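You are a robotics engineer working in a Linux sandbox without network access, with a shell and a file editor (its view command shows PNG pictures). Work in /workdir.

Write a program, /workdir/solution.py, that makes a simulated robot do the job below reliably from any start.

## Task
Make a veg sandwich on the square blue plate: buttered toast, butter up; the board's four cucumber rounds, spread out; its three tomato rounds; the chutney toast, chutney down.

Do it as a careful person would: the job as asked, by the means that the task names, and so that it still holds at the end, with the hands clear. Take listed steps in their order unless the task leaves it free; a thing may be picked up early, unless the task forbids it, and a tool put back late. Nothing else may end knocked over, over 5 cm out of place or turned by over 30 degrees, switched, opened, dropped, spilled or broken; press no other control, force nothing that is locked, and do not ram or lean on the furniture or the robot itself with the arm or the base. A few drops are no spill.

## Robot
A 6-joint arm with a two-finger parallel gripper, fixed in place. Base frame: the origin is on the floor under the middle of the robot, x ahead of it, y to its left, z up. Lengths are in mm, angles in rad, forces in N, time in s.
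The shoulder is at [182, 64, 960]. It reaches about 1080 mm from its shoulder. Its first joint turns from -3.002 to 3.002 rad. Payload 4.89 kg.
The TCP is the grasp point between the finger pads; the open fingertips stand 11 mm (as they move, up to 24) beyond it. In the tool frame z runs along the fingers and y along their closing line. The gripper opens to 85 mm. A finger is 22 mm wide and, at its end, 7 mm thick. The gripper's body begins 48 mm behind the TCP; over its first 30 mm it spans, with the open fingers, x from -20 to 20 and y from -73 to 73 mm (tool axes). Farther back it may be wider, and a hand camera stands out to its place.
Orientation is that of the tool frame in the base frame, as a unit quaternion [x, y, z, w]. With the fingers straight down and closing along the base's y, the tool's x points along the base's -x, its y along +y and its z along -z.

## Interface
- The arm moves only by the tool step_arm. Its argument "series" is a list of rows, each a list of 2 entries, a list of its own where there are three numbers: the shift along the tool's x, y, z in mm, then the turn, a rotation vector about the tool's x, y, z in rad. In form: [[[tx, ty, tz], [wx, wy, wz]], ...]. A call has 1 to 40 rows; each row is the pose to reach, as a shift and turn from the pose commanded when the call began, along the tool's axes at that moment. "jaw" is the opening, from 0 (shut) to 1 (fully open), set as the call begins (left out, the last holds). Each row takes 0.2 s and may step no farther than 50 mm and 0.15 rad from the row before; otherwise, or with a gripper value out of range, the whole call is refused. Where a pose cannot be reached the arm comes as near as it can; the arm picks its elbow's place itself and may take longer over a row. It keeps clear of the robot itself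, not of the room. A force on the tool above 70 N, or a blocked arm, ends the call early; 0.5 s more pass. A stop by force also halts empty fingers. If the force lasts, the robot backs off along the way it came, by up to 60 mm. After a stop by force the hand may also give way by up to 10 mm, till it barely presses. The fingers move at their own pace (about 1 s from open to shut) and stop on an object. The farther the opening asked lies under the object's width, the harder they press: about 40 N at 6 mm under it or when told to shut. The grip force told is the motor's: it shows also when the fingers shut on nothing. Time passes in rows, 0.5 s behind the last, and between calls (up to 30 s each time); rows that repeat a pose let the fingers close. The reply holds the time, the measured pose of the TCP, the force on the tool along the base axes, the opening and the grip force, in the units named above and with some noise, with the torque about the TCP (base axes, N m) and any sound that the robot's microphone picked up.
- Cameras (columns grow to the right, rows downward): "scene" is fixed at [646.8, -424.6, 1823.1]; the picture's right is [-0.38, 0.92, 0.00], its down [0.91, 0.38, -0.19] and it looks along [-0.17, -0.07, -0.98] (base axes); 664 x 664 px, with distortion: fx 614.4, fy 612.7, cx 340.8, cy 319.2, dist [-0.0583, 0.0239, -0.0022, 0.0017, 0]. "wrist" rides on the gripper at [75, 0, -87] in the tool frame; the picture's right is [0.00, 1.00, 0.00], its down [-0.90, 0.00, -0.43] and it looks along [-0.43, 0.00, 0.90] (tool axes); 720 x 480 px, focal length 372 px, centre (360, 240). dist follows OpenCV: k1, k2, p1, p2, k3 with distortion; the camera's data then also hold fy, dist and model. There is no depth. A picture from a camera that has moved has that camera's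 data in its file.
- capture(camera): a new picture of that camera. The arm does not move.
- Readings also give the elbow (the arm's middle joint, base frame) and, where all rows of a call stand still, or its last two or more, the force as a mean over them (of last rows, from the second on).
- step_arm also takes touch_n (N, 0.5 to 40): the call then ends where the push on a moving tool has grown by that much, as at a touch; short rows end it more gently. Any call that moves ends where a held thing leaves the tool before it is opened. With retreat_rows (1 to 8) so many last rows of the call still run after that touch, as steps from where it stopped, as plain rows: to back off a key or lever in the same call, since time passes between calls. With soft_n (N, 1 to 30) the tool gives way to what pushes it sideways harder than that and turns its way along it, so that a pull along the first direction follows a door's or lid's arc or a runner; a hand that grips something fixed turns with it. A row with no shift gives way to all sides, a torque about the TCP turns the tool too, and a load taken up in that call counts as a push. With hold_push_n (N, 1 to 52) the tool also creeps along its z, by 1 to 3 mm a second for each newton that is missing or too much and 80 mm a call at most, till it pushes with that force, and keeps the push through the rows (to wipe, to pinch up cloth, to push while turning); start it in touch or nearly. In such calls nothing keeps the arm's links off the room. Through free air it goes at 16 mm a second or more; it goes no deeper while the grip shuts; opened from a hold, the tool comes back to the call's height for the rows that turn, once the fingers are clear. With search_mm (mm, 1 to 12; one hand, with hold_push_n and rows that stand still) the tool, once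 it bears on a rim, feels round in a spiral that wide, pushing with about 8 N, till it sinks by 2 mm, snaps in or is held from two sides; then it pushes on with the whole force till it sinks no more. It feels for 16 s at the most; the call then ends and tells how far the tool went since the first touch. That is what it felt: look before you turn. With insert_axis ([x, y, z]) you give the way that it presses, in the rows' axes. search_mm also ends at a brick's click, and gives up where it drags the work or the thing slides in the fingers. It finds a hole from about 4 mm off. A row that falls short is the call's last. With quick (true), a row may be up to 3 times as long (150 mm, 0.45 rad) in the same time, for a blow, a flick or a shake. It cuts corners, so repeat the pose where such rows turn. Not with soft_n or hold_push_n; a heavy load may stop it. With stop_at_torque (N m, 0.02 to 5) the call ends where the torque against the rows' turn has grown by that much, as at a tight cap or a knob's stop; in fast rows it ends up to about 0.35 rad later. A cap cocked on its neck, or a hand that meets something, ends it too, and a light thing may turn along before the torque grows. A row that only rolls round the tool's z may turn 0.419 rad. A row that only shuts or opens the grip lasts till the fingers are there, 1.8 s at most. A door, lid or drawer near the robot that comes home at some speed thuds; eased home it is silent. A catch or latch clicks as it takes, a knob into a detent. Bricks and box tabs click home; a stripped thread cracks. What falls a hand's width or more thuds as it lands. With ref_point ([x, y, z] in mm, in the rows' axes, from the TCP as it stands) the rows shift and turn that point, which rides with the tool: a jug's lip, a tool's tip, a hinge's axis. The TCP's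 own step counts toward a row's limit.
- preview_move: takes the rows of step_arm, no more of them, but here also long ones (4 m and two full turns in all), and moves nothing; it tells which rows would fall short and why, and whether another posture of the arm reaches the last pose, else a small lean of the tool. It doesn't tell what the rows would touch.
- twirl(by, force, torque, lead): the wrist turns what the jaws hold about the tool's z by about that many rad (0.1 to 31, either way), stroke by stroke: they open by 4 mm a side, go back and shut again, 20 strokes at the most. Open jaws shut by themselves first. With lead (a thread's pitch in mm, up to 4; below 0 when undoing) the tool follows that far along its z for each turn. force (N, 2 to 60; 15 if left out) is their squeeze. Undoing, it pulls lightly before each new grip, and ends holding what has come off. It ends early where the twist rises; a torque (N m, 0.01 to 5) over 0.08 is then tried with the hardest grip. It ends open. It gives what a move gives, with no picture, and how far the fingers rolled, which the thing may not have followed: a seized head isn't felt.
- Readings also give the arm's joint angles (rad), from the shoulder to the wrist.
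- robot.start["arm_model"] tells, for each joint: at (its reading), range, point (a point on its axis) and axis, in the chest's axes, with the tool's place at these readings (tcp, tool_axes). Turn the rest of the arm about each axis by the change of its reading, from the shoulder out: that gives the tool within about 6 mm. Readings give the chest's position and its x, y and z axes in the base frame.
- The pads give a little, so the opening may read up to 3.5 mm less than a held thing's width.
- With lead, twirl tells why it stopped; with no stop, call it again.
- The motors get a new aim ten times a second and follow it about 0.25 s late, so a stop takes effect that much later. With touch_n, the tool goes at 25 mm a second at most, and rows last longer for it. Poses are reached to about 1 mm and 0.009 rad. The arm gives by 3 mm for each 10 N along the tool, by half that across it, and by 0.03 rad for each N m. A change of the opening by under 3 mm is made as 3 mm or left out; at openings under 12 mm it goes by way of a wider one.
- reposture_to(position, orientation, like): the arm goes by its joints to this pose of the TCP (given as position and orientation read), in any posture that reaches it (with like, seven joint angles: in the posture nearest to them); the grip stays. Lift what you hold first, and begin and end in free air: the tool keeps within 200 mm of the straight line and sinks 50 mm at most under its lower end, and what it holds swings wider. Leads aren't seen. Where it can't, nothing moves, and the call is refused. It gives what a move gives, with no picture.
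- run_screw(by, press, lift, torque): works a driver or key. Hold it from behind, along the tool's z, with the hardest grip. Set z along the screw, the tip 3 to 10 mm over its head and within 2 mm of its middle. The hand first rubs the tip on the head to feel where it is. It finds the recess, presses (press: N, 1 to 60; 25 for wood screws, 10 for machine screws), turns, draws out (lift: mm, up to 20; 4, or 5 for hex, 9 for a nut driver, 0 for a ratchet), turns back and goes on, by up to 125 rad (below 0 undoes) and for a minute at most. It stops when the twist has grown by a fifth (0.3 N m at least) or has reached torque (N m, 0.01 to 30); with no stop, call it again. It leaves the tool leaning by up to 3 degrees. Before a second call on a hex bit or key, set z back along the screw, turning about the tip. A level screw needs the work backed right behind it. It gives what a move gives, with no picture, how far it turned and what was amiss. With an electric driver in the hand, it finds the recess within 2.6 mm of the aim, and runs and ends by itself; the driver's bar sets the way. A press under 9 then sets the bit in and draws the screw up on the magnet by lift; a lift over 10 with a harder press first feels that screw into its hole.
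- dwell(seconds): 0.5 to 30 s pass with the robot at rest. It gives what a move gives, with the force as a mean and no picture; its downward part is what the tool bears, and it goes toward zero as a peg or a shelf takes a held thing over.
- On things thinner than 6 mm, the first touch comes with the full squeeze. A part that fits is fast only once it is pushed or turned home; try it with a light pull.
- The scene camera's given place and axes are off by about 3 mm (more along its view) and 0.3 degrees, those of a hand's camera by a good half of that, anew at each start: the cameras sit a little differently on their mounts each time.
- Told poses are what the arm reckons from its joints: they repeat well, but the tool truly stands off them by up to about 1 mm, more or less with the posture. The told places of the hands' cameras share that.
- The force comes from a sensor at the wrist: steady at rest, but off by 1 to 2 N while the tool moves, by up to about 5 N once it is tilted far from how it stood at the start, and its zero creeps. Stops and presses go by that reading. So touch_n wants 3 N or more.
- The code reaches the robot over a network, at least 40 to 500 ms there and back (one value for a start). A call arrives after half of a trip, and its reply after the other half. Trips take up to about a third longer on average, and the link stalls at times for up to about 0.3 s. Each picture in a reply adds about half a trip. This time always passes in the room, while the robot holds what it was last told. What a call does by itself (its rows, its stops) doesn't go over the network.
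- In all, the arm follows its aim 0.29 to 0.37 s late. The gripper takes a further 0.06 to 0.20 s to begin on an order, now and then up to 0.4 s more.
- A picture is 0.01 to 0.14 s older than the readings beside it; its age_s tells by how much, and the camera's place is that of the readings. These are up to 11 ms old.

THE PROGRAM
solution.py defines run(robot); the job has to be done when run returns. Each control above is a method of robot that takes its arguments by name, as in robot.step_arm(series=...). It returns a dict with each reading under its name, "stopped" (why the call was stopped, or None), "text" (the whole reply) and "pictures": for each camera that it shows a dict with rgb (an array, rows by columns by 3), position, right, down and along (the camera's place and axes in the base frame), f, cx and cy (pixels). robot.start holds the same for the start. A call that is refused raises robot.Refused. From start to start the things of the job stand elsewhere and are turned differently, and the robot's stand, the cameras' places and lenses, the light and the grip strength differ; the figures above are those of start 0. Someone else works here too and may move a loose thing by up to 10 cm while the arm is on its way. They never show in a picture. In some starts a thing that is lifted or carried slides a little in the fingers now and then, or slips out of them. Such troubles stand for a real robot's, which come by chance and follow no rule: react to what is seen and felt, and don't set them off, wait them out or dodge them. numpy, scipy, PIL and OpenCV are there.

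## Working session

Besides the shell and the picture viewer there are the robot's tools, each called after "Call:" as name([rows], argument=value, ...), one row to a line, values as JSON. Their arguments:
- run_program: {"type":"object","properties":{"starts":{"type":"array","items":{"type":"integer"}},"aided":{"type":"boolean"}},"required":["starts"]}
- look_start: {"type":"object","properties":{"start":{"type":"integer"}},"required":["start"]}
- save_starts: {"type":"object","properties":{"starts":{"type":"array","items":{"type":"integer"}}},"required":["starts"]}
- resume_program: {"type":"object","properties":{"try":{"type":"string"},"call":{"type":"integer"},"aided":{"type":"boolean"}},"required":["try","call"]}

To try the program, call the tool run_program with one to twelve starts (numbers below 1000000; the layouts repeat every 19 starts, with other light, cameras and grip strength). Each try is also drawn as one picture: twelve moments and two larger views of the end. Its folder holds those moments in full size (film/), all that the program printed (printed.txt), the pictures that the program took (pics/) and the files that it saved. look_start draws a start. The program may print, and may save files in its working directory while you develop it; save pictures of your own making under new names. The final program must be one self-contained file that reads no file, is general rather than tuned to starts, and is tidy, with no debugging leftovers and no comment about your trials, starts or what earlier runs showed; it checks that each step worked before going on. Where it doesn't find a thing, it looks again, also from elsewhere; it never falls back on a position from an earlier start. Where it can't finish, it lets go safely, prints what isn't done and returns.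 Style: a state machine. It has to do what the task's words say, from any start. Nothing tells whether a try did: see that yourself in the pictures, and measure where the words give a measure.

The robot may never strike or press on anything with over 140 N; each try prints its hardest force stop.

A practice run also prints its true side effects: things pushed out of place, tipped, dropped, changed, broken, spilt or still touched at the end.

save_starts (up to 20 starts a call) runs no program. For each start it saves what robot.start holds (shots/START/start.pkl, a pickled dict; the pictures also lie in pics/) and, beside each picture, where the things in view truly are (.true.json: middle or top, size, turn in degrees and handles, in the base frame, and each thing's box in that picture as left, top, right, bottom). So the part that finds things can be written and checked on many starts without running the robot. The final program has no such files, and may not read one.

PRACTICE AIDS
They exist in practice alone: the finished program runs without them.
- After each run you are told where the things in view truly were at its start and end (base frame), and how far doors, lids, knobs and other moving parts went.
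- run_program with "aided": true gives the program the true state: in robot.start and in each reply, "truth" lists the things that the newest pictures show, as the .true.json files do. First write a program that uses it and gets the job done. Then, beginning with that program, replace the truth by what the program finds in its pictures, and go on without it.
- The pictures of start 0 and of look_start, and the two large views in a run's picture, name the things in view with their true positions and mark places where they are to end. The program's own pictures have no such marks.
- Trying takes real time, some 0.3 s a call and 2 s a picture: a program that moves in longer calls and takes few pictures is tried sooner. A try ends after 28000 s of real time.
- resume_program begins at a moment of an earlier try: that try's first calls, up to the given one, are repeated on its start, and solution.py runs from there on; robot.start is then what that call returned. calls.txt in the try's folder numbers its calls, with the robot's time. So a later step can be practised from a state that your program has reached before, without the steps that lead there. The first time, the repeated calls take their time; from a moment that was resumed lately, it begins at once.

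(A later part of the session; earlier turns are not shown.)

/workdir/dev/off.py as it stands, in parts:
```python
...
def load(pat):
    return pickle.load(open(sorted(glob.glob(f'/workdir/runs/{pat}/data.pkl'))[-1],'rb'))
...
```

Call:
run_program(starts=[22,43,45,47,55,50], aided=true)

```text
start 22: the program ran to its end; ended at 343 s after 309 calls; force stops 0; side effects: sw chutney broken; picture: runs/026_start22/film.png
truly, at the start (base frame, mm): buttered toast middle [118.0, -464.0, 816.0], turned 176.0 degrees; cucumber round middle [729.0, -430.0, 775.0], turned -128.0 degrees; cucumber round middle [542.0, -550.0, 775.0], turned 63.0 degrees; cucumber round middle [537.0, -431.0, 775.0], turned 10.0 degrees; cucumber round middle [446.0, -458.0, 774.0], turned 171.0 degrees; tomato round middle [642.0, -534.0, 776.0], turned 163.0 degrees; tomato round middle [418.0, -545.0, 764.0], turned 170.0 degrees; tomato round middle [736.0, -574.0, 776.0], turned 88.0 degrees; chutney toast middle [114.0, -520.0, 816.0], turned 176.0 degrees; square blue plate middle [296.0, -468.0, 764.0], turned 2.0 degrees; pale wooden board middle [595.0, -495.0, 766.0], turned 180.0 degrees
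truly, at the end (base frame, mm): buttered toast middle [118.0, -464.0, 816.0], turned 176.0 degrees; cucumber round middle [729.0, -430.0, 775.0], turned -128.0 degrees; cucumber round middle [542.0, -551.0, 775.0], turned 63.0 degrees; cucumber round middle [537.0, -432.0, 775.0], turned 11.0 degrees; cucumber round middle [445.0, -458.0, 773.0], turned 171.0 degrees; tomato round middle [642.0, -534.0, 776.0], turned 163.0 degrees; tomato round middle [418.0, -545.0, 764.0], turned 170.0 degrees; tomato round middle [736.0, -574.0, 776.0], turned 88.0 degrees; chutney toast middle [114.0, -520.0, 816.0], turned 176.0 degrees; square blue plate middle [296.0, -468.0, 764.0], turned 2.0 degrees; toast rack middle [116.0, -492.0, 784.0], turned 176.0 degrees; steel chutney spoon middle [79.0, -738.0, 766.0], turned 84.0 degrees; bread slice middle [232.0, -738.0, 786.0]; bread slice middle [230.0, -741.0, 773.0]; plate of spare bread middle [230.0, -740.0, 769.0], turned 40.0 degrees; block of soft butter middle [439.0, -715.0, 777.0]

start 43: the program ran to its end; ended at 306 s after 260 calls; force stops 0; side effects: sw tomato0 broken; picture: runs/026_start43/film.png
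truly, at the start (base frame, mm): buttered toast middle [285.0, -417.0, 816.0], turned 177.0 degrees; cucumber round middle [590.0, -386.0, 763.0], turned -15.0 degrees; cucumber round middle [612.0, -563.0, 775.0], turned -85.0 degrees; cucumber round middle [505.0, -404.0, 768.0], turned 120.0 degrees; cucumber round middle [720.0, -565.0, 775.0], turned 60.0 degrees; tomato round middle [686.0, -461.0, 776.0], turned 74.0 degrees; tomato round middle [774.0, -375.0, 764.0], turned -64.0 degrees; tomato round middle [542.0, -563.0, 773.0], turned 130.0 degrees; chutney toast middle [282.0, -473.0, 816.0], turned 177.0 degrees; square blue plate middle [431.0, -501.0, 764.0], turned -179.0 degrees; toast rack middle [283.0, -445.0, 784.0], turned 177.0 degrees; steel chutney spoon middle [179.0, -738.0, 766.0], turned 84.0 degrees; bread slice middle [332.0, -738.0, 786.0]; bread slice middle [330.0, -741.0, 773.0]; plate of spare bread middle [330.0, -740.0, 769.0], turned 40.0 degrees
truly, at the end (base frame, mm): buttered toast middle [285.0, -417.0, 816.0], turned 177.0 degrees; cucumber round middle [590.0, -386.0, 763.0], turned -15.0 degrees; cucumber round middle [611.0, -562.0, 775.0], turned -85.0 degrees; cucumber round middle [505.0, -404.0, 768.0], turned 120.0 degrees; cucumber round middle [720.0, -565.0, 775.0], turned 60.0 degrees; tomato round middle [686.0, -461.0, 776.0], turned 73.0 degrees; tomato round middle [774.0, -375.0, 764.0], turned -64.0 degrees; tomato round middle [541.0, -563.0, 772.0], turned 130.0 degrees; chutney toast middle [282.0, -473.0, 816.0], turned 177.0 degrees; square blue plate middle [431.0, -501.0, 764.0], turned -179.0 degrees; toast rack middle [283.0, -445.0, 784.0], turned 177.0 degrees; bread slice middle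 [332.0, -738.0, 786.0]; steel chutney spoon middle [179.0, -738.0, 766.0], turned 84.0 degrees; bread slice middle [330.0, -741.0, 773.0]; plate of spare bread middle [330.0, -740.0, 769.0], turned 40.0 degrees; block of soft butter middle [539.0, -715.0, 777.0]

start 45: the program ran to its end; ended at 382 s after 336 calls; force stops 0; side effects: none; picture: runs/026_start45/film.png
truly, at the start (base frame, mm): buttered toast middle [125.0, -581.0, 816.0], turned -177.0 degrees; cucumber round middle [724.0, -591.0, 763.0], turned -175.0 degrees; cucumber round middle [383.0, -536.0, 763.0], turned -67.0 degrees; cucumber round middle [564.0, -708.0, 775.0], turned 44.0 degrees; cucumber round middle [500.0, -572.0, 775.0], turned -160.0 degrees; tomato round middle [594.0, -533.0, 764.0], turned 74.0 degrees; tomato round middle [375.0, -721.0, 770.0], turned -110.0 degrees; tomato round middle [650.0, -694.0, 776.0], turned 142.0 degrees; chutney toast middle [128.0, -637.0, 816.0], turned -177.0 degrees; square blue plate middle [290.0, -655.0, 764.0], turned 180.0 degrees; toast rack middle [127.0, -609.0, 784.0], turned -177.0 degrees
truly, at the end (base frame, mm): buttered toast middle [125.0, -581.0, 816.0], turned -176.0 degrees; cucumber round middle [724.0, -591.0, 763.0], turned -175.0 degrees; cucumber round middle [383.0, -536.0, 763.0], turned -67.0 degrees; cucumber round middle [564.0, -708.0, 775.0], turned 44.0 degrees; cucumber round middle [500.0, -571.0, 775.0], turned -160.0 degrees; tomato round middle [594.0, -533.0, 764.0], turned 74.0 degrees; tomato round middle [375.0, -721.0, 770.0], turned -110.0 degrees; tomato round middle [650.0, -694.0, 776.0], turned 142.0 degrees; chutney toast middle [128.0, -637.0, 816.0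], turned -177.0 degrees; square blue plate middle [290.0, -655.0, 764.0], turned 180.0 degrees; toast rack middle [127.0, -609.0, 784.0], turned -177.0 degrees; bread slice middle [182.0, -888.0, 786.0]; steel chutney spoon middle [29.0, -888.0, 766.0], turned 84.0 degrees; bread slice middle [180.0, -891.0, 773.0]; plate of spare bread middle [180.0, -890.0, 769.0], turned 40.0 degrees; block of soft butter middle [389.0, -865.0, 777.0]

start 47: the program ran to its end; ended at 693 s after 458 calls; force stops 0; side effects: none; picture: runs/026_start47/film.png
truly, at the start (base frame, mm): buttered toast middle [196.0, -531.0, 816.0], turned 180.0 degrees; cucumber round middle [762.0, -480.0, 775.0], turned -120.0 degrees; cucumber round middle [659.0, -559.0, 775.0], turned 11.0 degrees; cucumber round middle [455.0, -630.0, 763.0], turned 125.0 degrees; cucumber round middle [579.0, -425.0, 763.0], turned 18.0 degrees; tomato round middle [749.0, -615.0, 776.0], turned 43.0 degrees; tomato round middle [643.0, -630.0, 774.0], turned 59.0 degrees; tomato round middle [562.0, -555.0, 776.0], turned -117.0 degrees; chutney toast middle [195.0, -587.0, 816.0], turned 180.0 degrees; square blue plate middle [386.0, -533.0, 764.0], turned -118.0 degrees; toast rack middle [195.0, -559.0, 784.0], turned 180.0 degrees; bread slice middle [282.0, -788.0, 786.0]; steel chutney spoon middle [129.0, -788.0, 766.0], turned 84.0 degrees; bread slice middle [280.0, -791.0, 773.0]; plate of spare bread middle [280.0, -790.0, 769.0], turned 40.0 degrees; block of soft butter middle [489.0, -765.0, 777.0]
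truly, at the end (base frame, mm): buttered toast middle [196.0, -531.0, 816.0], turned 180.0 degrees; cucumber round middle [763.0, -480.0, 775.0], turned -120.0 degrees; cucumber round middle [659.0, -560.0, 775.0], turned 11.0 degrees; cucumber round middle [455.0, -630.0, 763.0], turned 125.0 degrees; cucumber round middle [579.0, -425.0, 763.0], turned 18.0 degrees; tomato round middle [749.0, -615.0, 776.0], turned 43.0 degrees; tomato round middle [643.0, -632.0, 773.0], turned 60.0 degrees; tomato round middle [562.0, -555.0, 776.0], turned -117.0 degrees; chutney toast middle [195.0, -587.0, 816.0], turned 180.0 degrees; square blue plate middle [386.0, -533.0, 764.0], turned -118.0 degrees; toast rack middle [195.0, -559.0, 784.0], turned 180.0 degrees; steel chutney spoon middle [129.0, -788.0, 766.0], turned 84.0 degrees; bread slice middle [282.0, -788.0, 786.0]; bread slice middle [280.0, -791.0, 773.0]; plate of spare bread middle [280.0, -790.0, 769.0], turned 40.0 degrees; block of soft butter middle [489.0, -765.0, 777.0]

start 55: the program ran to its end; ended at 534 s after 349 calls; force stops 0; side effects: none; picture: runs/026_start55/film.png
truly, at the start (base frame, mm): buttered toast middle [251.0, -459.0, 816.0], turned 153.0 degrees; cucumber round middle [825.0, -426.0, 775.0], turned 20.0 degrees; cucumber round middle [570.0, -447.0, 775.0], turned -179.0 degrees; cucumber round middle [387.0, -389.0, 769.0], turned 2.0 degrees; cucumber round middle [645.0, -439.0, 775.0], turned -123.0 degrees; tomato round middle [807.0, -547.0, 776.0], turned 59.0 degrees; tomato round middle [725.0, -566.0, 776.0], turned -127.0 degrees; tomato round middle [547.0, -516.0, 775.0], turned -138.0 degrees; chutney toast middle [225.0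, -509.0, 816.0], turned 153.0 degrees; square blue plate middle [418.0, -474.0, 764.0], turned 27.0 degrees
truly, at the end (base frame, mm): buttered toast middle [251.0, -459.0, 816.0], turned 153.0 degrees; cucumber round middle [825.0, -425.0, 775.0], turned 20.0 degrees; cucumber round middle [570.0, -447.0, 775.0], turned -179.0 degrees; cucumber round middle [387.0, -389.0, 769.0], turned 2.0 degrees; cucumber round middle [645.0, -440.0, 775.0], turned -123.0 degrees; tomato round middle [807.0, -547.0, 776.0], turned 59.0 degrees; tomato round middle [725.0, -566.0, 776.0], turned -127.0 degrees; tomato round middle [545.0, -516.0, 774.0], turned -139.0 degrees; chutney toast middle [225.0, -509.0, 816.0], turned 153.0 degrees; square blue plate middle [418.0, -474.0, 764.0], turned 27.0 degrees; toast rack middle [238.0, -484.0, 784.0], turned 153.0 degrees; steel chutney spoon middle [179.0, -738.0, 766.0], turned 84.0 degrees; bread slice middle [332.0, -738.0, 786.0]; bread slice middle [330.0, -741.0, 773.0]; plate of spare bread middle [330.0, -740.0, 769.0], turned 40.0 degrees; block of soft butter middle [539.0, -715.0, 777.0]

start 50: the program ran to its end; ended at 466 s after 336 calls; force stops 0; side effects: none; picture: runs/026_start50/film.png
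truly, at the start (base frame, mm): buttered toast middle [166.0, -509.0, 816.0], turned -170.0 degrees; cucumber round middle [681.0, -413.0, 763.0], turned 137.0 degrees; cucumber round middle [588.0, -475.0, 775.0], turned -62.0 degrees; cucumber round middle [819.0, -456.0, 763.0], turned 168.0 degrees; cucumber round middle [285.0, -468.0, 769.0], turned -69.0 degrees; tomato round middle [744.0, -577.0, 776.0], turned 80.0 degrees; tomato round middle [645.0, -582.0, 776.0], turned -84.0 degrees; tomato round middle [565.0, -601.0, 776.0], turned -24.0 degrees; chutney toast middle [176.0, -564.0, 816.0], turned -170.0 degrees; square blue plate middle [363.0, -558.0, 764.0], turned 179.0 degrees; toast rack middle [171.0, -536.0, 784.0], turned -170.0 degrees; steel chutney spoon middle [129.0, -788.0, 766.0], turned 84.0 degrees; bread slice middle [282.0, -788.0, 786.0]; bread slice middle [280.0, -791.0, 773.0]; plate of spare bread middle [280.0, -790.0, 769.0], turned 40.0 degrees
truly, at the end (base frame, mm): buttered toast middle [166.0, -509.0, 816.0], turned -170.0 degrees; cucumber round middle [681.0, -413.0, 763.0], turned 137.0 degrees; cucumber round middle [588.0, -475.0, 775.0], turned -62.0 degrees; cucumber round middle [819.0, -456.0, 763.0], turned 168.0 degrees; cucumber round middle [285.0, -468.0, 769.0], turned -69.0 degrees; tomato round middle [744.0, -577.0, 776.0], turned 80.0 degrees; tomato round middle [645.0, -582.0, 776.0], turned -84.0 degrees; tomato round middle [565.0, -601.0, 776.0], turned -24.0 degrees; chutney toast middle [176.0, -564.0, 816.0], turned -170.0 degrees; square blue plate middle [363.0, -558.0, 764.0], turned 179.0 degrees; toast rack middle [171.0, -536.0, 784.0], turned -170.0 degrees; steel chutney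 spoon middle [129.0, -788.0, 766.0], turned 84.0 degrees; bread slice middle [282.0, -788.0, 786.0]; bread slice middle [280.0, -791.0, 773.0]; plate of spare bread middle [280.0, -790.0, 769.0], turned 40.0 degrees; block of soft butter middle [489.0, -765.0, 777.0]
```

```bash
cd /workdir; cat > /tmp/a.py <<'E'
import pickle,glob,numpy as np
for f in sorted(glob.glob('/workdir/runs/026*/margin.pkl')):
    for name,rec in pickle.load(open(f,'rb')):
        o=[];seen=False
        for a,st,g in rec:
            g=np.array(g); gap,F=g.mean(0)
            seen|=F>0.25
            if seen:
                o.append(f"{gap-a:.1f}/{F:.1f}"+('!' if st else '')+(f'[{g[0,1]:.0f}]' if g[0,1]>4 else ''))
        a0=[a for a,st,g in rec if np.mean(g,0)[1]>0.25]
        print(f[-13:-11],name[:3],f'{a0[0]:.1f}' if a0 else '',' '.join(o))
E
python3 /tmp/a.py
```

```text
22 cuc 39.4 0.2/0.8 0.3/0.4 0.8/0.6 0.1/1.6 0.6/1.0 0.3/1.8 0.9/1.3 0.6/2.1 -0.1/1.4!
22 cuc 41.0 0.1/0.3 0.3/0.4 0.4/0.1 0.5/0.1 0.6/0.1 0.1/1.2 0.5/0.7 0.9/0.8 0.3/1.5 0.8/1.1 0.5/2.0 -0.9/5.4[29]
22 cuc 41.3 -0.1/1.0 0.0/0.8 0.1/0.2
22 but 12.8 0.0/1.0 0.2/0.8 0.3/0.2
22 chu 12.5 -0.1/0.9 0.4/1.4 0.5/1.1 0.3/1.1 0.4/1.0 0.1/1.8 0.6/1.0 0.3/2.3 0.3/0.2!
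43 cuc 41.5 -0.0/0.8 0.1/0.2
43 cuc 41.8 -0.3/0.3 -0.2/0.2 -0.1/0.0 0.1/0.1 0.2/0.1 0.3/0.0 0.4/0.1 0.2/1.2 0.4/0.9 0.8/0.7 0.6/1.7 0.7/1.0 0.5/2.0 -0.4/4.2[22]
43 tom 44.6 0.4/0.7 0.5/0.3 0.6/0.4 0.8/0.1 0.9/0.1 -0.0/0.9 0.4/0.8 0.5/0.6 0.1/0.9 0.2/0.1!
43 but 12.9 -0.2/1.0 -0.1/0.6 0.0/0.2
43 chu 12.2 0.2/1.1 0.6/0.8 0.1/1.4 0.5/1.0 0.3/2.0 -0.9/5.0[5]
45 cuc 40.5 0.3/0.9 0.8/0.7 0.5/1.1 0.9/0.8 0.8/1.2 0.5/1.9 1.0/0.9!
45 cuc 41.8 0.2/0.5 0.3/0.1 0.4/0.2 0.5/0.1 0.6/0.1 0.3/1.0 0.5/0.4 0.2/1.2 0.7/0.7 0.4/1.3 0.9/0.5 0.7/1.5 0.8/1.8 0.9/2.1 1.0/2.3 1.1/2.3 1.3/2.4 1.4/2.0 1.5/2.3 1.6/2.2 1.7/2.2 1.9/2.2 1.6/3.6 1.7/2.7 1.8/4.0[4]
45 but 12.8 0.0/1.1 0.2/0.2
45 chu 12.5 0.3/1.1 0.4/0.5 0.1/1.0 0.7/1.0 0.4/1.0 0.9/1.2 0.6/1.0 0.3/1.7 -0.3/3.0[18]
47 cuc 39.5 0.5/0.9 0.6/0.3 0.3/0.9 0.8/0.6 0.5/1.3 1.0/0.8 0.8/1.1 0.5/1.9 0.6/1.8 0.7/2.1 0.8/2.2 1.0/1.9 1.1/1.8 0.9/5.2[17]
47 cuc 40.2 0.2/0.8 0.6/0.6 0.5/1.1 0.6/0.2 0.7/1.0 0.8/0.6 1.0/1.4 0.6/1.6 0.7/1.7 0.8/2.3 0.9/2.0 1.1/1.9 1.2/2.1 0.6/4.6[18]
47 tom 42.6 0.2/0.8 0.8/0.6 0.0/0.4 0.6/0.6 1.2/0.5 0.4/0.6 -0.1/0.1!
47 but 13.2 -0.4/0.5 -0.3/0.1 0.3/0.1 0.4/0.0 0.5/0.1 0.1/0.9 0.3/0.6 0.2/1.0 0.5/0.7 0.4/0.8 0.7/0.8 0.1/0.6!
47 chu 13.2 -0.4/0.3 -0.3/0.1 0.3/0.1 0.4/0.1 0.5/0.0 0.1/0.8 0.3/0.6 0.2/1.0 0.5/1.0 0.4/1.0 0.7/0.9 0.1/0.5!
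50 cuc 40.6 0.4/1.1 0.5/0.7 0.9/0.6 0.7/1.1 0.9/0.4 0.6/1.4 1.1/1.0 0.8/1.6 1.7/0.1!
50 tom 44.8 0.1/0.6 0.3/0.6 0.4/0.4 0.5/0.1 0.2/0.7 0.3/0.8 0.9/0.4 0.2/0.9 0.7/0.7 0.2/0.0!
50 tom 44.9 0.0/0.6 0.1/0.1
50 but 13.3 -0.4/0.3 -0.3/0.1 -0.2/0.0 0.3/0.1 0.4/0.1 0.5/0.1 0.7/0.1 -0.0/1.0 0.5/1.2 0.2/1.1 0.7/0.9 0.5/1.6 1.0/0.7 0.7/1.4 0.4/2.2 -0.3/3.2[19]
50 chu 12.8 0.2/1.0 0.3/0.4 0.4/0.2 0.1/1.2 0.6/1.0 0.3/1.1 0.9/1.1 0.6/1.5 0.5/0.2!
55 cuc 39.5 -0.0/0.9 0.1/0.6 0.7/0.7 0.3/1.7 0.4/1.0 0.5/0.5 0.6/1.7 0.8/0.9 0.6/2.1 0.7/1.6!
55 cuc 41.3 0.2/1.2 0.3/0.5 0.7/0.5 0.3/1.1 0.7/0.7 0.5/2.1 0.9/1.2 0.7/2.1 0.5/6.1[28]
55 cuc 39.3 0.2/1.2 0.3/0.8 0.5/0.5 0.3/1.3 0.7/1.1 0.5/2.1 0.6/1.5!
55 but 12.5 0.0/1.1 0.4/1.0 0.5/0.6 0.4/1.3 0.8/1.1 0.1/1.7 0.7/1.3 0.3/2.1 -0.4/6.5[6]
55 chu 12.8 -0.0/0.8 0.1/0.5 0.2/0.1
```

```bash
cd /workdir && wc -l dev/*.py && cat dev/build.sh dev/ed.py
```

```text
   22 dev/e_round.py
   24 dev/e_scene.py
    7 dev/ed.py
   38 dev/explore_base.py
   31 dev/off.py
  286 dev/p1_arm.py
   63 dev/p2_view.py
  182 dev/p3_fit.py
  152 dev/p4_find.py
  240 dev/p5_room.py
  468 dev/p6_job.py
   44 dev/t_collect.py
   16 dev/t_jaw.py
   27 dev/t_jaw2.py
   66 dev/t_main.py
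   32 dev/t_margin.py
   29 dev/t_pinch.py
   35 dev/t_pinch2.py
   21 dev/t_squeeze.py
   41 dev/t_toast.py
 1824 total
#!/bin/bash
# usage: build.sh [test file]   (without a test file: all parts)
cd /workdir
python3 - "$@" <<'PY'
import sys,glob
parts=sorted(glob.glob('dev/p[0-9]_*.py'))
if len(sys.argv)>1:
    keep=sys.argv[2] if len(sys.argv)>2 else '123456789'
    parts=[p for p in parts if p[5] in keep]+[sys.argv[1]]
open('solution.py','w').write('\n\n\n'.join(open(p).read().strip('\n') for p in parts)+'\n')
PY
python3 -c "import ast;ast.parse(open('/workdir/solution.py').read())" && wc -l solution.py
import os; os.chdir('/workdir/dev')
import glob
def F(n): return glob.glob(f'/workdir/dev/p{n}_*.py')[0] if isinstance(n,int) else n
def sub(f,a,b,n=1):
    f=F(f); s=open(f).read(); assert s.count(a)>=1,(f,a); open(f,'w').write(s.replace(a,b) if n==0 else s.replace(a,b,n))
def between(f,a,b,new):
    f=F(f); s=open(f).read(); i=s.index(a); j=s.index(b,i+1) if b else len(s); open(f,'w').write(s[:i]+new+s[j:])
```

```bash
cd /workdir && cat dev/p1_arm.py
```

```text
import itertools
import re
from dataclasses import dataclass, field, replace
from enum import Enum, auto

import cv2
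import numpy as np
from scipy import ndimage, optimize
from scipy.spatial.transform import Rotation

UP = np.array([0.0, 0.0, 1.0])

# The hand, in tool axes (mm).
FULL_GAP = 85.0
FINGER_WIDTH = 22.0
FINGER_THICK = 7.0
JAW_STROKE = 4.5
CAMERA_PLACE = np.array([75.0, 0.0, -87.0])


class Trouble(Exception):
    """A step did not work."""


# ------------------------------------------------------------------ geometry

def unit(v):
    v = np.asarray(v, float)
    return v / np.linalg.norm(v, axis=-1, keepdims=True)


def heading(angle):
    angle = np.asarray(angle, float)
    return np.stack([np.cos(angle), np.sin(angle), np.zeros_like(angle)], axis=-1)


def bearing(v):
    return float(np.arctan2(v[1], v[0]))


def level(v):
    return np.asarray(v, float) * [1.0, 1.0, 0.0]


def apart(a, b):
    return float(np.linalg.norm(level(a - b)))


def wrap(angle, period=2 * np.pi):
    return (angle + period / 2) % period - period / 2


def angle_between(a, b):
    return np.arccos(np.clip(np.sum(unit(a) * unit(b), axis=-1), -1, 1))


def turn(axis, angle):
    return Rotation.from_rotvec(unit(axis) * angle).as_matrix()


def axes_from(z, y):
    """Axes (as columns) with the given z, and with y as near to the given one as can be."""
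    z, y = np.broadcast_arrays(unit(z), np.asarray(y, float))
    x = unit(np.cross(y, z))
    return np.stack([x, np.cross(z, x), z], axis=-1)


def tip_reach(gap):
    """How far the fingertips stand beyond the TCP at an opening."""
    return np.interp(gap, [0, 13, 25, 41, 50, 60, 72, 85], [24.3, 24.3, 24.0, 22.3, 21.0, 18.8, 15.6, 11.0])


def hand_points(gap):
    """Points on the outside of fingers, knuckles, body and camera, in tool axes."""
    tip, half = tip_reach(gap), gap / 2
    outline = [(half + FINGER_THICK, tip, 11), (half + 10, tip - 20, 11), (half + 16, tip - 36, 12),
               (half + 32, tip - 51, 14), (64 + gap / 9, -64 - gap / 4, 20), (45, -150, 45)]
    points = [(sx * w, sy * y, z) for y, z, w in outline for sx in (-1, 1) for sy in (-1, 1)]
    box = [CAMERA_PLACE + corner for corner in itertools.product((-22, 22), (-25, 25), (-30, 12))]
    return np.vstack([points, box])


# ----------------------------------------------------------------------- arm

class Kinematics:
    """The six-joint arm in closed form, with its lengths taken from the robot's own model."""

    BODY = 245.0

    def __init__(self, start):
        model = start["arm_model"]
        point, axis = np.array(model["point"]), np.array(model["axis"])
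        side = axis[1]

        def across(v):
            return np.linalg.norm(v - side * (v @ side))

        self.base = np.array(start["chest position"]) + point[0]
        self.upper = across(point[3] - point[1])
        self.fore = across(point[4] - point[3])
        self.offset = (point[5] - point[0]) @ side
        self.neck = abs((point[6] - point[5]) @ axis[5])
        self.tool = (np.array(model["tcp"]) - point[5]) @ axis[6]
        self.limits = np.delete(np.array(model["range"]), 2, axis=0)

    def solve(self, p, z):
        """The first five joints for TCPs and tool directions, the wrist's middle axis, and the wrist's room."""
        p, z = np.broadcast_arrays(np.asarray(p, float), np.asarray(z, float))
        centre = p - self.tool * z - self.base
        radius = np.maximum(np.hypot(centre[..., 0], centre[..., 1]), self.offset + 1)
        swing = np.arctan2(centre[..., 1], centre[..., 0]) - np.arcsin(self.offset / radius)
        out, side = heading(swing), heading(swing + np.pi / 2)
        bend = np.arccos(np.clip(np.sum(z * side, -1), -1, 1))
        pitch = np.arctan2(-np.sum(z * out, -1), -z[..., 2]) + np.pi / 2
        neck = np.sin(pitch)[..., None] * out + np.cos(pitch)[..., None] * UP
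        wrist = centre - self.neck * neck
        r, h = np.sum(wrist * out, -1), wrist[..., 2]
        span = np.hypot(r, h)
        cosine = (span ** 2 - self.upper ** 2 - self.fore ** 2) / (2 * self.upper * self.fore)
        elbow = np.arccos(np.clip(cosine, -1, 1))
        shoulder = np.arctan2(r, h) - np.arctan2(self.fore * np.sin(elbow), self.upper + self.fore * np.cos(elbow))
        joints = np.stack([swing, shoulder, elbow, shoulder + elbow + np.pi / 2 - pitch, bend], -1)
        return joints, neck, np.minimum(self.upper + self.fore - span, r + np.maximum(h, 0) - self.BODY)

    def roll(self, p, R):
        """The last joint's angle for poses."""
        z, x = R[..., 2], R[..., 0]
        neck = self.solve(p, z)[1]
        return np.arctan2(-np.sum(x * np.cross(z, neck), -1), -np.sum(x * neck, -1))

    def rolled(self, p, z, roll):
        """The tool's axes for a direction and an angle of the last joint."""
        neck = self.solve(p, z)[1]
        roll = np.asarray(roll, float)[..., None]
        x = -neck * np.cos(roll) - np.cross(z, neck) * np.sin(roll)
        return np.stack([x, np.cross(z, x), np.broadcast_to(z, x.shape)], axis=-1)

    def reaches(self, p, R, spare=6.0):
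        """Which poses the arm reaches, clear of its limits and of the wrist's dead point."""
        joints, _, left = self.solve(p, R[..., 2])
        inside = np.all((joints > self.limits[:5, 0] + 0.05) & (joints < self.limits[:5, 1] - 0.05), -1)
        return (inside & (left > spare) & (np.sin(joints[..., 4]) > 0.3)
                & (np.abs(self.roll(p, R)) < self.limits[5, 1] - 0.06))

    def wrist_points(self, p, R):
        """The middles of the wrist's housings."""
        joints, neck, _ = self.solve(p, R[..., 2])
        side = heading(joints[..., 0] + np.pi / 2)
        centre = p - self.tool * R[..., 2]
        first = centre - self.neck * neck
        return np.stack([centre + 70 * R[..., 2], centre, first, first - self.offset * side], axis=-2)


class Arm:
    """Moves the tool along straight lines and keeps the newest readings."""

    ROW_SHIFT, ROW_TURN, ROWS = 40.0, 0.135, 40

    def __init__(self, robot):
        self.robot = robot
        self.kin = Kinematics(robot.start)
        self.read(robot.start)
        self.asked = self.gap
        self.camera_error = np.zeros(3)
        self.learn_swing()

    def read(self, reply):
        self.p = np.array(reply["position"], float)
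        self.R = Rotation.from_quat(reply["orientation"]).as_matrix()
        self.gap = float(reply["finger_gap"])
        self.grip = float(reply["grip_force"])
        self.force = np.array(reply["ft_force"], float)
        self.stopped = reply["stopped"]

    def path(self, start, end, shift=ROW_SHIFT, rotation=ROW_TURN):
        """Poses along a straight line, rolling the way that the last joint allows."""
        (p0, R0), (p1, R1) = start, end
        roll0, roll1 = self.kin.roll(p0, R0), self.kin.roll(p1, R1)
        count = max(1, int(np.ceil(np.linalg.norm(p1 - p0) / shift)))
        while True:
            t = np.linspace(0, 1, count + 1)[:, None]
            p = p0 + t * (p1 - p0)
            R = self.kin.rolled(p, unit(R0[:, 2] + t * (R1[:, 2] - R0[:, 2])), roll0 + t[:, 0] * (roll1 - roll0))
            steps = Rotation.from_matrix(np.swapaxes(R[:-1], 1, 2) @ R[1:]).magnitude()
            if steps.max() <= rotation or count > 200:
                return list(zip(p[1:], R[1:]))
            count = int(count * steps.max() / rotation) + 1

    def route(self, poses, **steps):
        corners = [(self.p, self.R)] + [(np.asarray(p, float), R) for p, R in poses]
        return sum((self.path(a, b, **steps) for a, b in zip(corners, corners[1:])), [])

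    def rows(self, poses):
        return [[(self.R.T @ (p - self.p)).tolist(), Rotation.from_matrix(self.R.T @ R).as_rotvec().tolist()]
                for p, R in poses]

    def first_short(self, poses):
        """Asks the robot which of the poses is the first that it can't reach, if any."""
        short = self.robot.preview_move(series=self.rows(poses)).get("would fall short")
        return int(re.search(r"\d+", short)[0]) - 1 if short else None

    def allows(self, poses):
        try:
            return self.first_short(self.route(poses, shift=200, rotation=0.6)) is None
        except self.robot.Refused:
            return False

    def swung(self, angle):
        """The present pose, swung round the first joint."""
        return self.kin.base + turn(UP, angle) @ (self.p - self.kin.base), turn(UP, angle) @ self.R

    def learn_swing(self):
        """Narrows the first joint's range to where the arm stays clear of the robot's own stand."""
        now = self.kin.solve(self.p, self.R[:, 2])[0][0]
        for end, sign in enumerate((-1, 1)):
            angles = sign * 0.04 * np.arange(1, self.ROWS + 1)
            short = self.first_short([self.swung(angle) for angle in angles])
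            if short is not None:
                self.kin.limits[0, end] = now + angles[short]

    def follow(self, poses, gap=None, touch=None):
        """Runs through poses; tells whether a call was stopped on the way."""
        options = {} if touch is None else {"touch_n": touch}
        if gap is not None and gap != self.asked:
            options["jaw"] = float(np.clip(gap / FULL_GAP, 0, 1))
            self.asked = gap
        for first in range(0, len(poses), self.ROWS):
            self.read(self.robot.step_arm(series=self.rows(poses[first:first + self.ROWS]), **options))
            if self.stopped:
                return True
        return False

    def through(self, poses, gap=None, touch=None, **steps):
        return self.follow(self.route(poses, **steps), gap, touch)

    def move(self, p, R=None, **how):
        return self.through([(p, self.R if R is None else R)], **how)

    def set_gap(self, gap):
        rows = 1 + int(abs(gap - self.gap) / 20)
        self.follow([(self.p, self.R)] * rows, gap)

    def feel(self, limit):
        """The mean opening and grip force, read until it is clear on which side of limit the force is."""
        gaps, grips = [self.gap], [self.grip]
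        while len(grips) < 8:
            self.read(self.robot.dwell(seconds=0.5))
            gaps.append(self.gap)
            grips.append(self.grip)
            if max(grips) < 0.25 or abs(np.mean(grips) - limit) > 0.6 / np.sqrt(len(grips)):
                break
        return np.mean(gaps), np.mean(grips)

    def holds(self):
        return self.feel(0.25)[1] > 0.25

    def close_in(self, asked, narrowest, step, force):
        """Closes again and again, each time a little farther, until the grip has a force; tells that force, or 0."""
        while asked > narrowest:
            self.set_gap(asked)
            gap, grip = self.feel(force)
            if grip > force:
                return grip
            self.set_gap(asked + JAW_STROKE)
            asked = asked - step if grip > 0.25 else min(asked - step, gap - 0.45)
        return 0.0

    def pinch(self, widest, narrowest, force):
        """Feels for a soft thing's width and holds it lightly; tells whether there was one.

        The jaws make no small moves, and they crush what is a millimetre wider than the opening asked.
        A faint first hold is therefore made anew in finer steps, which ends on the firmest that is safe.
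        """
        grip = self.close_in(widest, narrowest, 0.25, force)
        if 0 < grip < 0.9:
            touched = self.asked
            self.set_gap(touched + JAW_STROKE)
            grip = self.close_in(touched + 0.3, touched - 1.3, 0.12, force)
        return grip > 0

    def picture(self, camera="wrist"):
        view = View(self.robot.capture(camera=camera)["pictures"][camera])
        if camera == "wrist":
            view.place += self.R @ self.camera_error
            hide_hand(view, self.p, self.R, self.gap)
        return view
```

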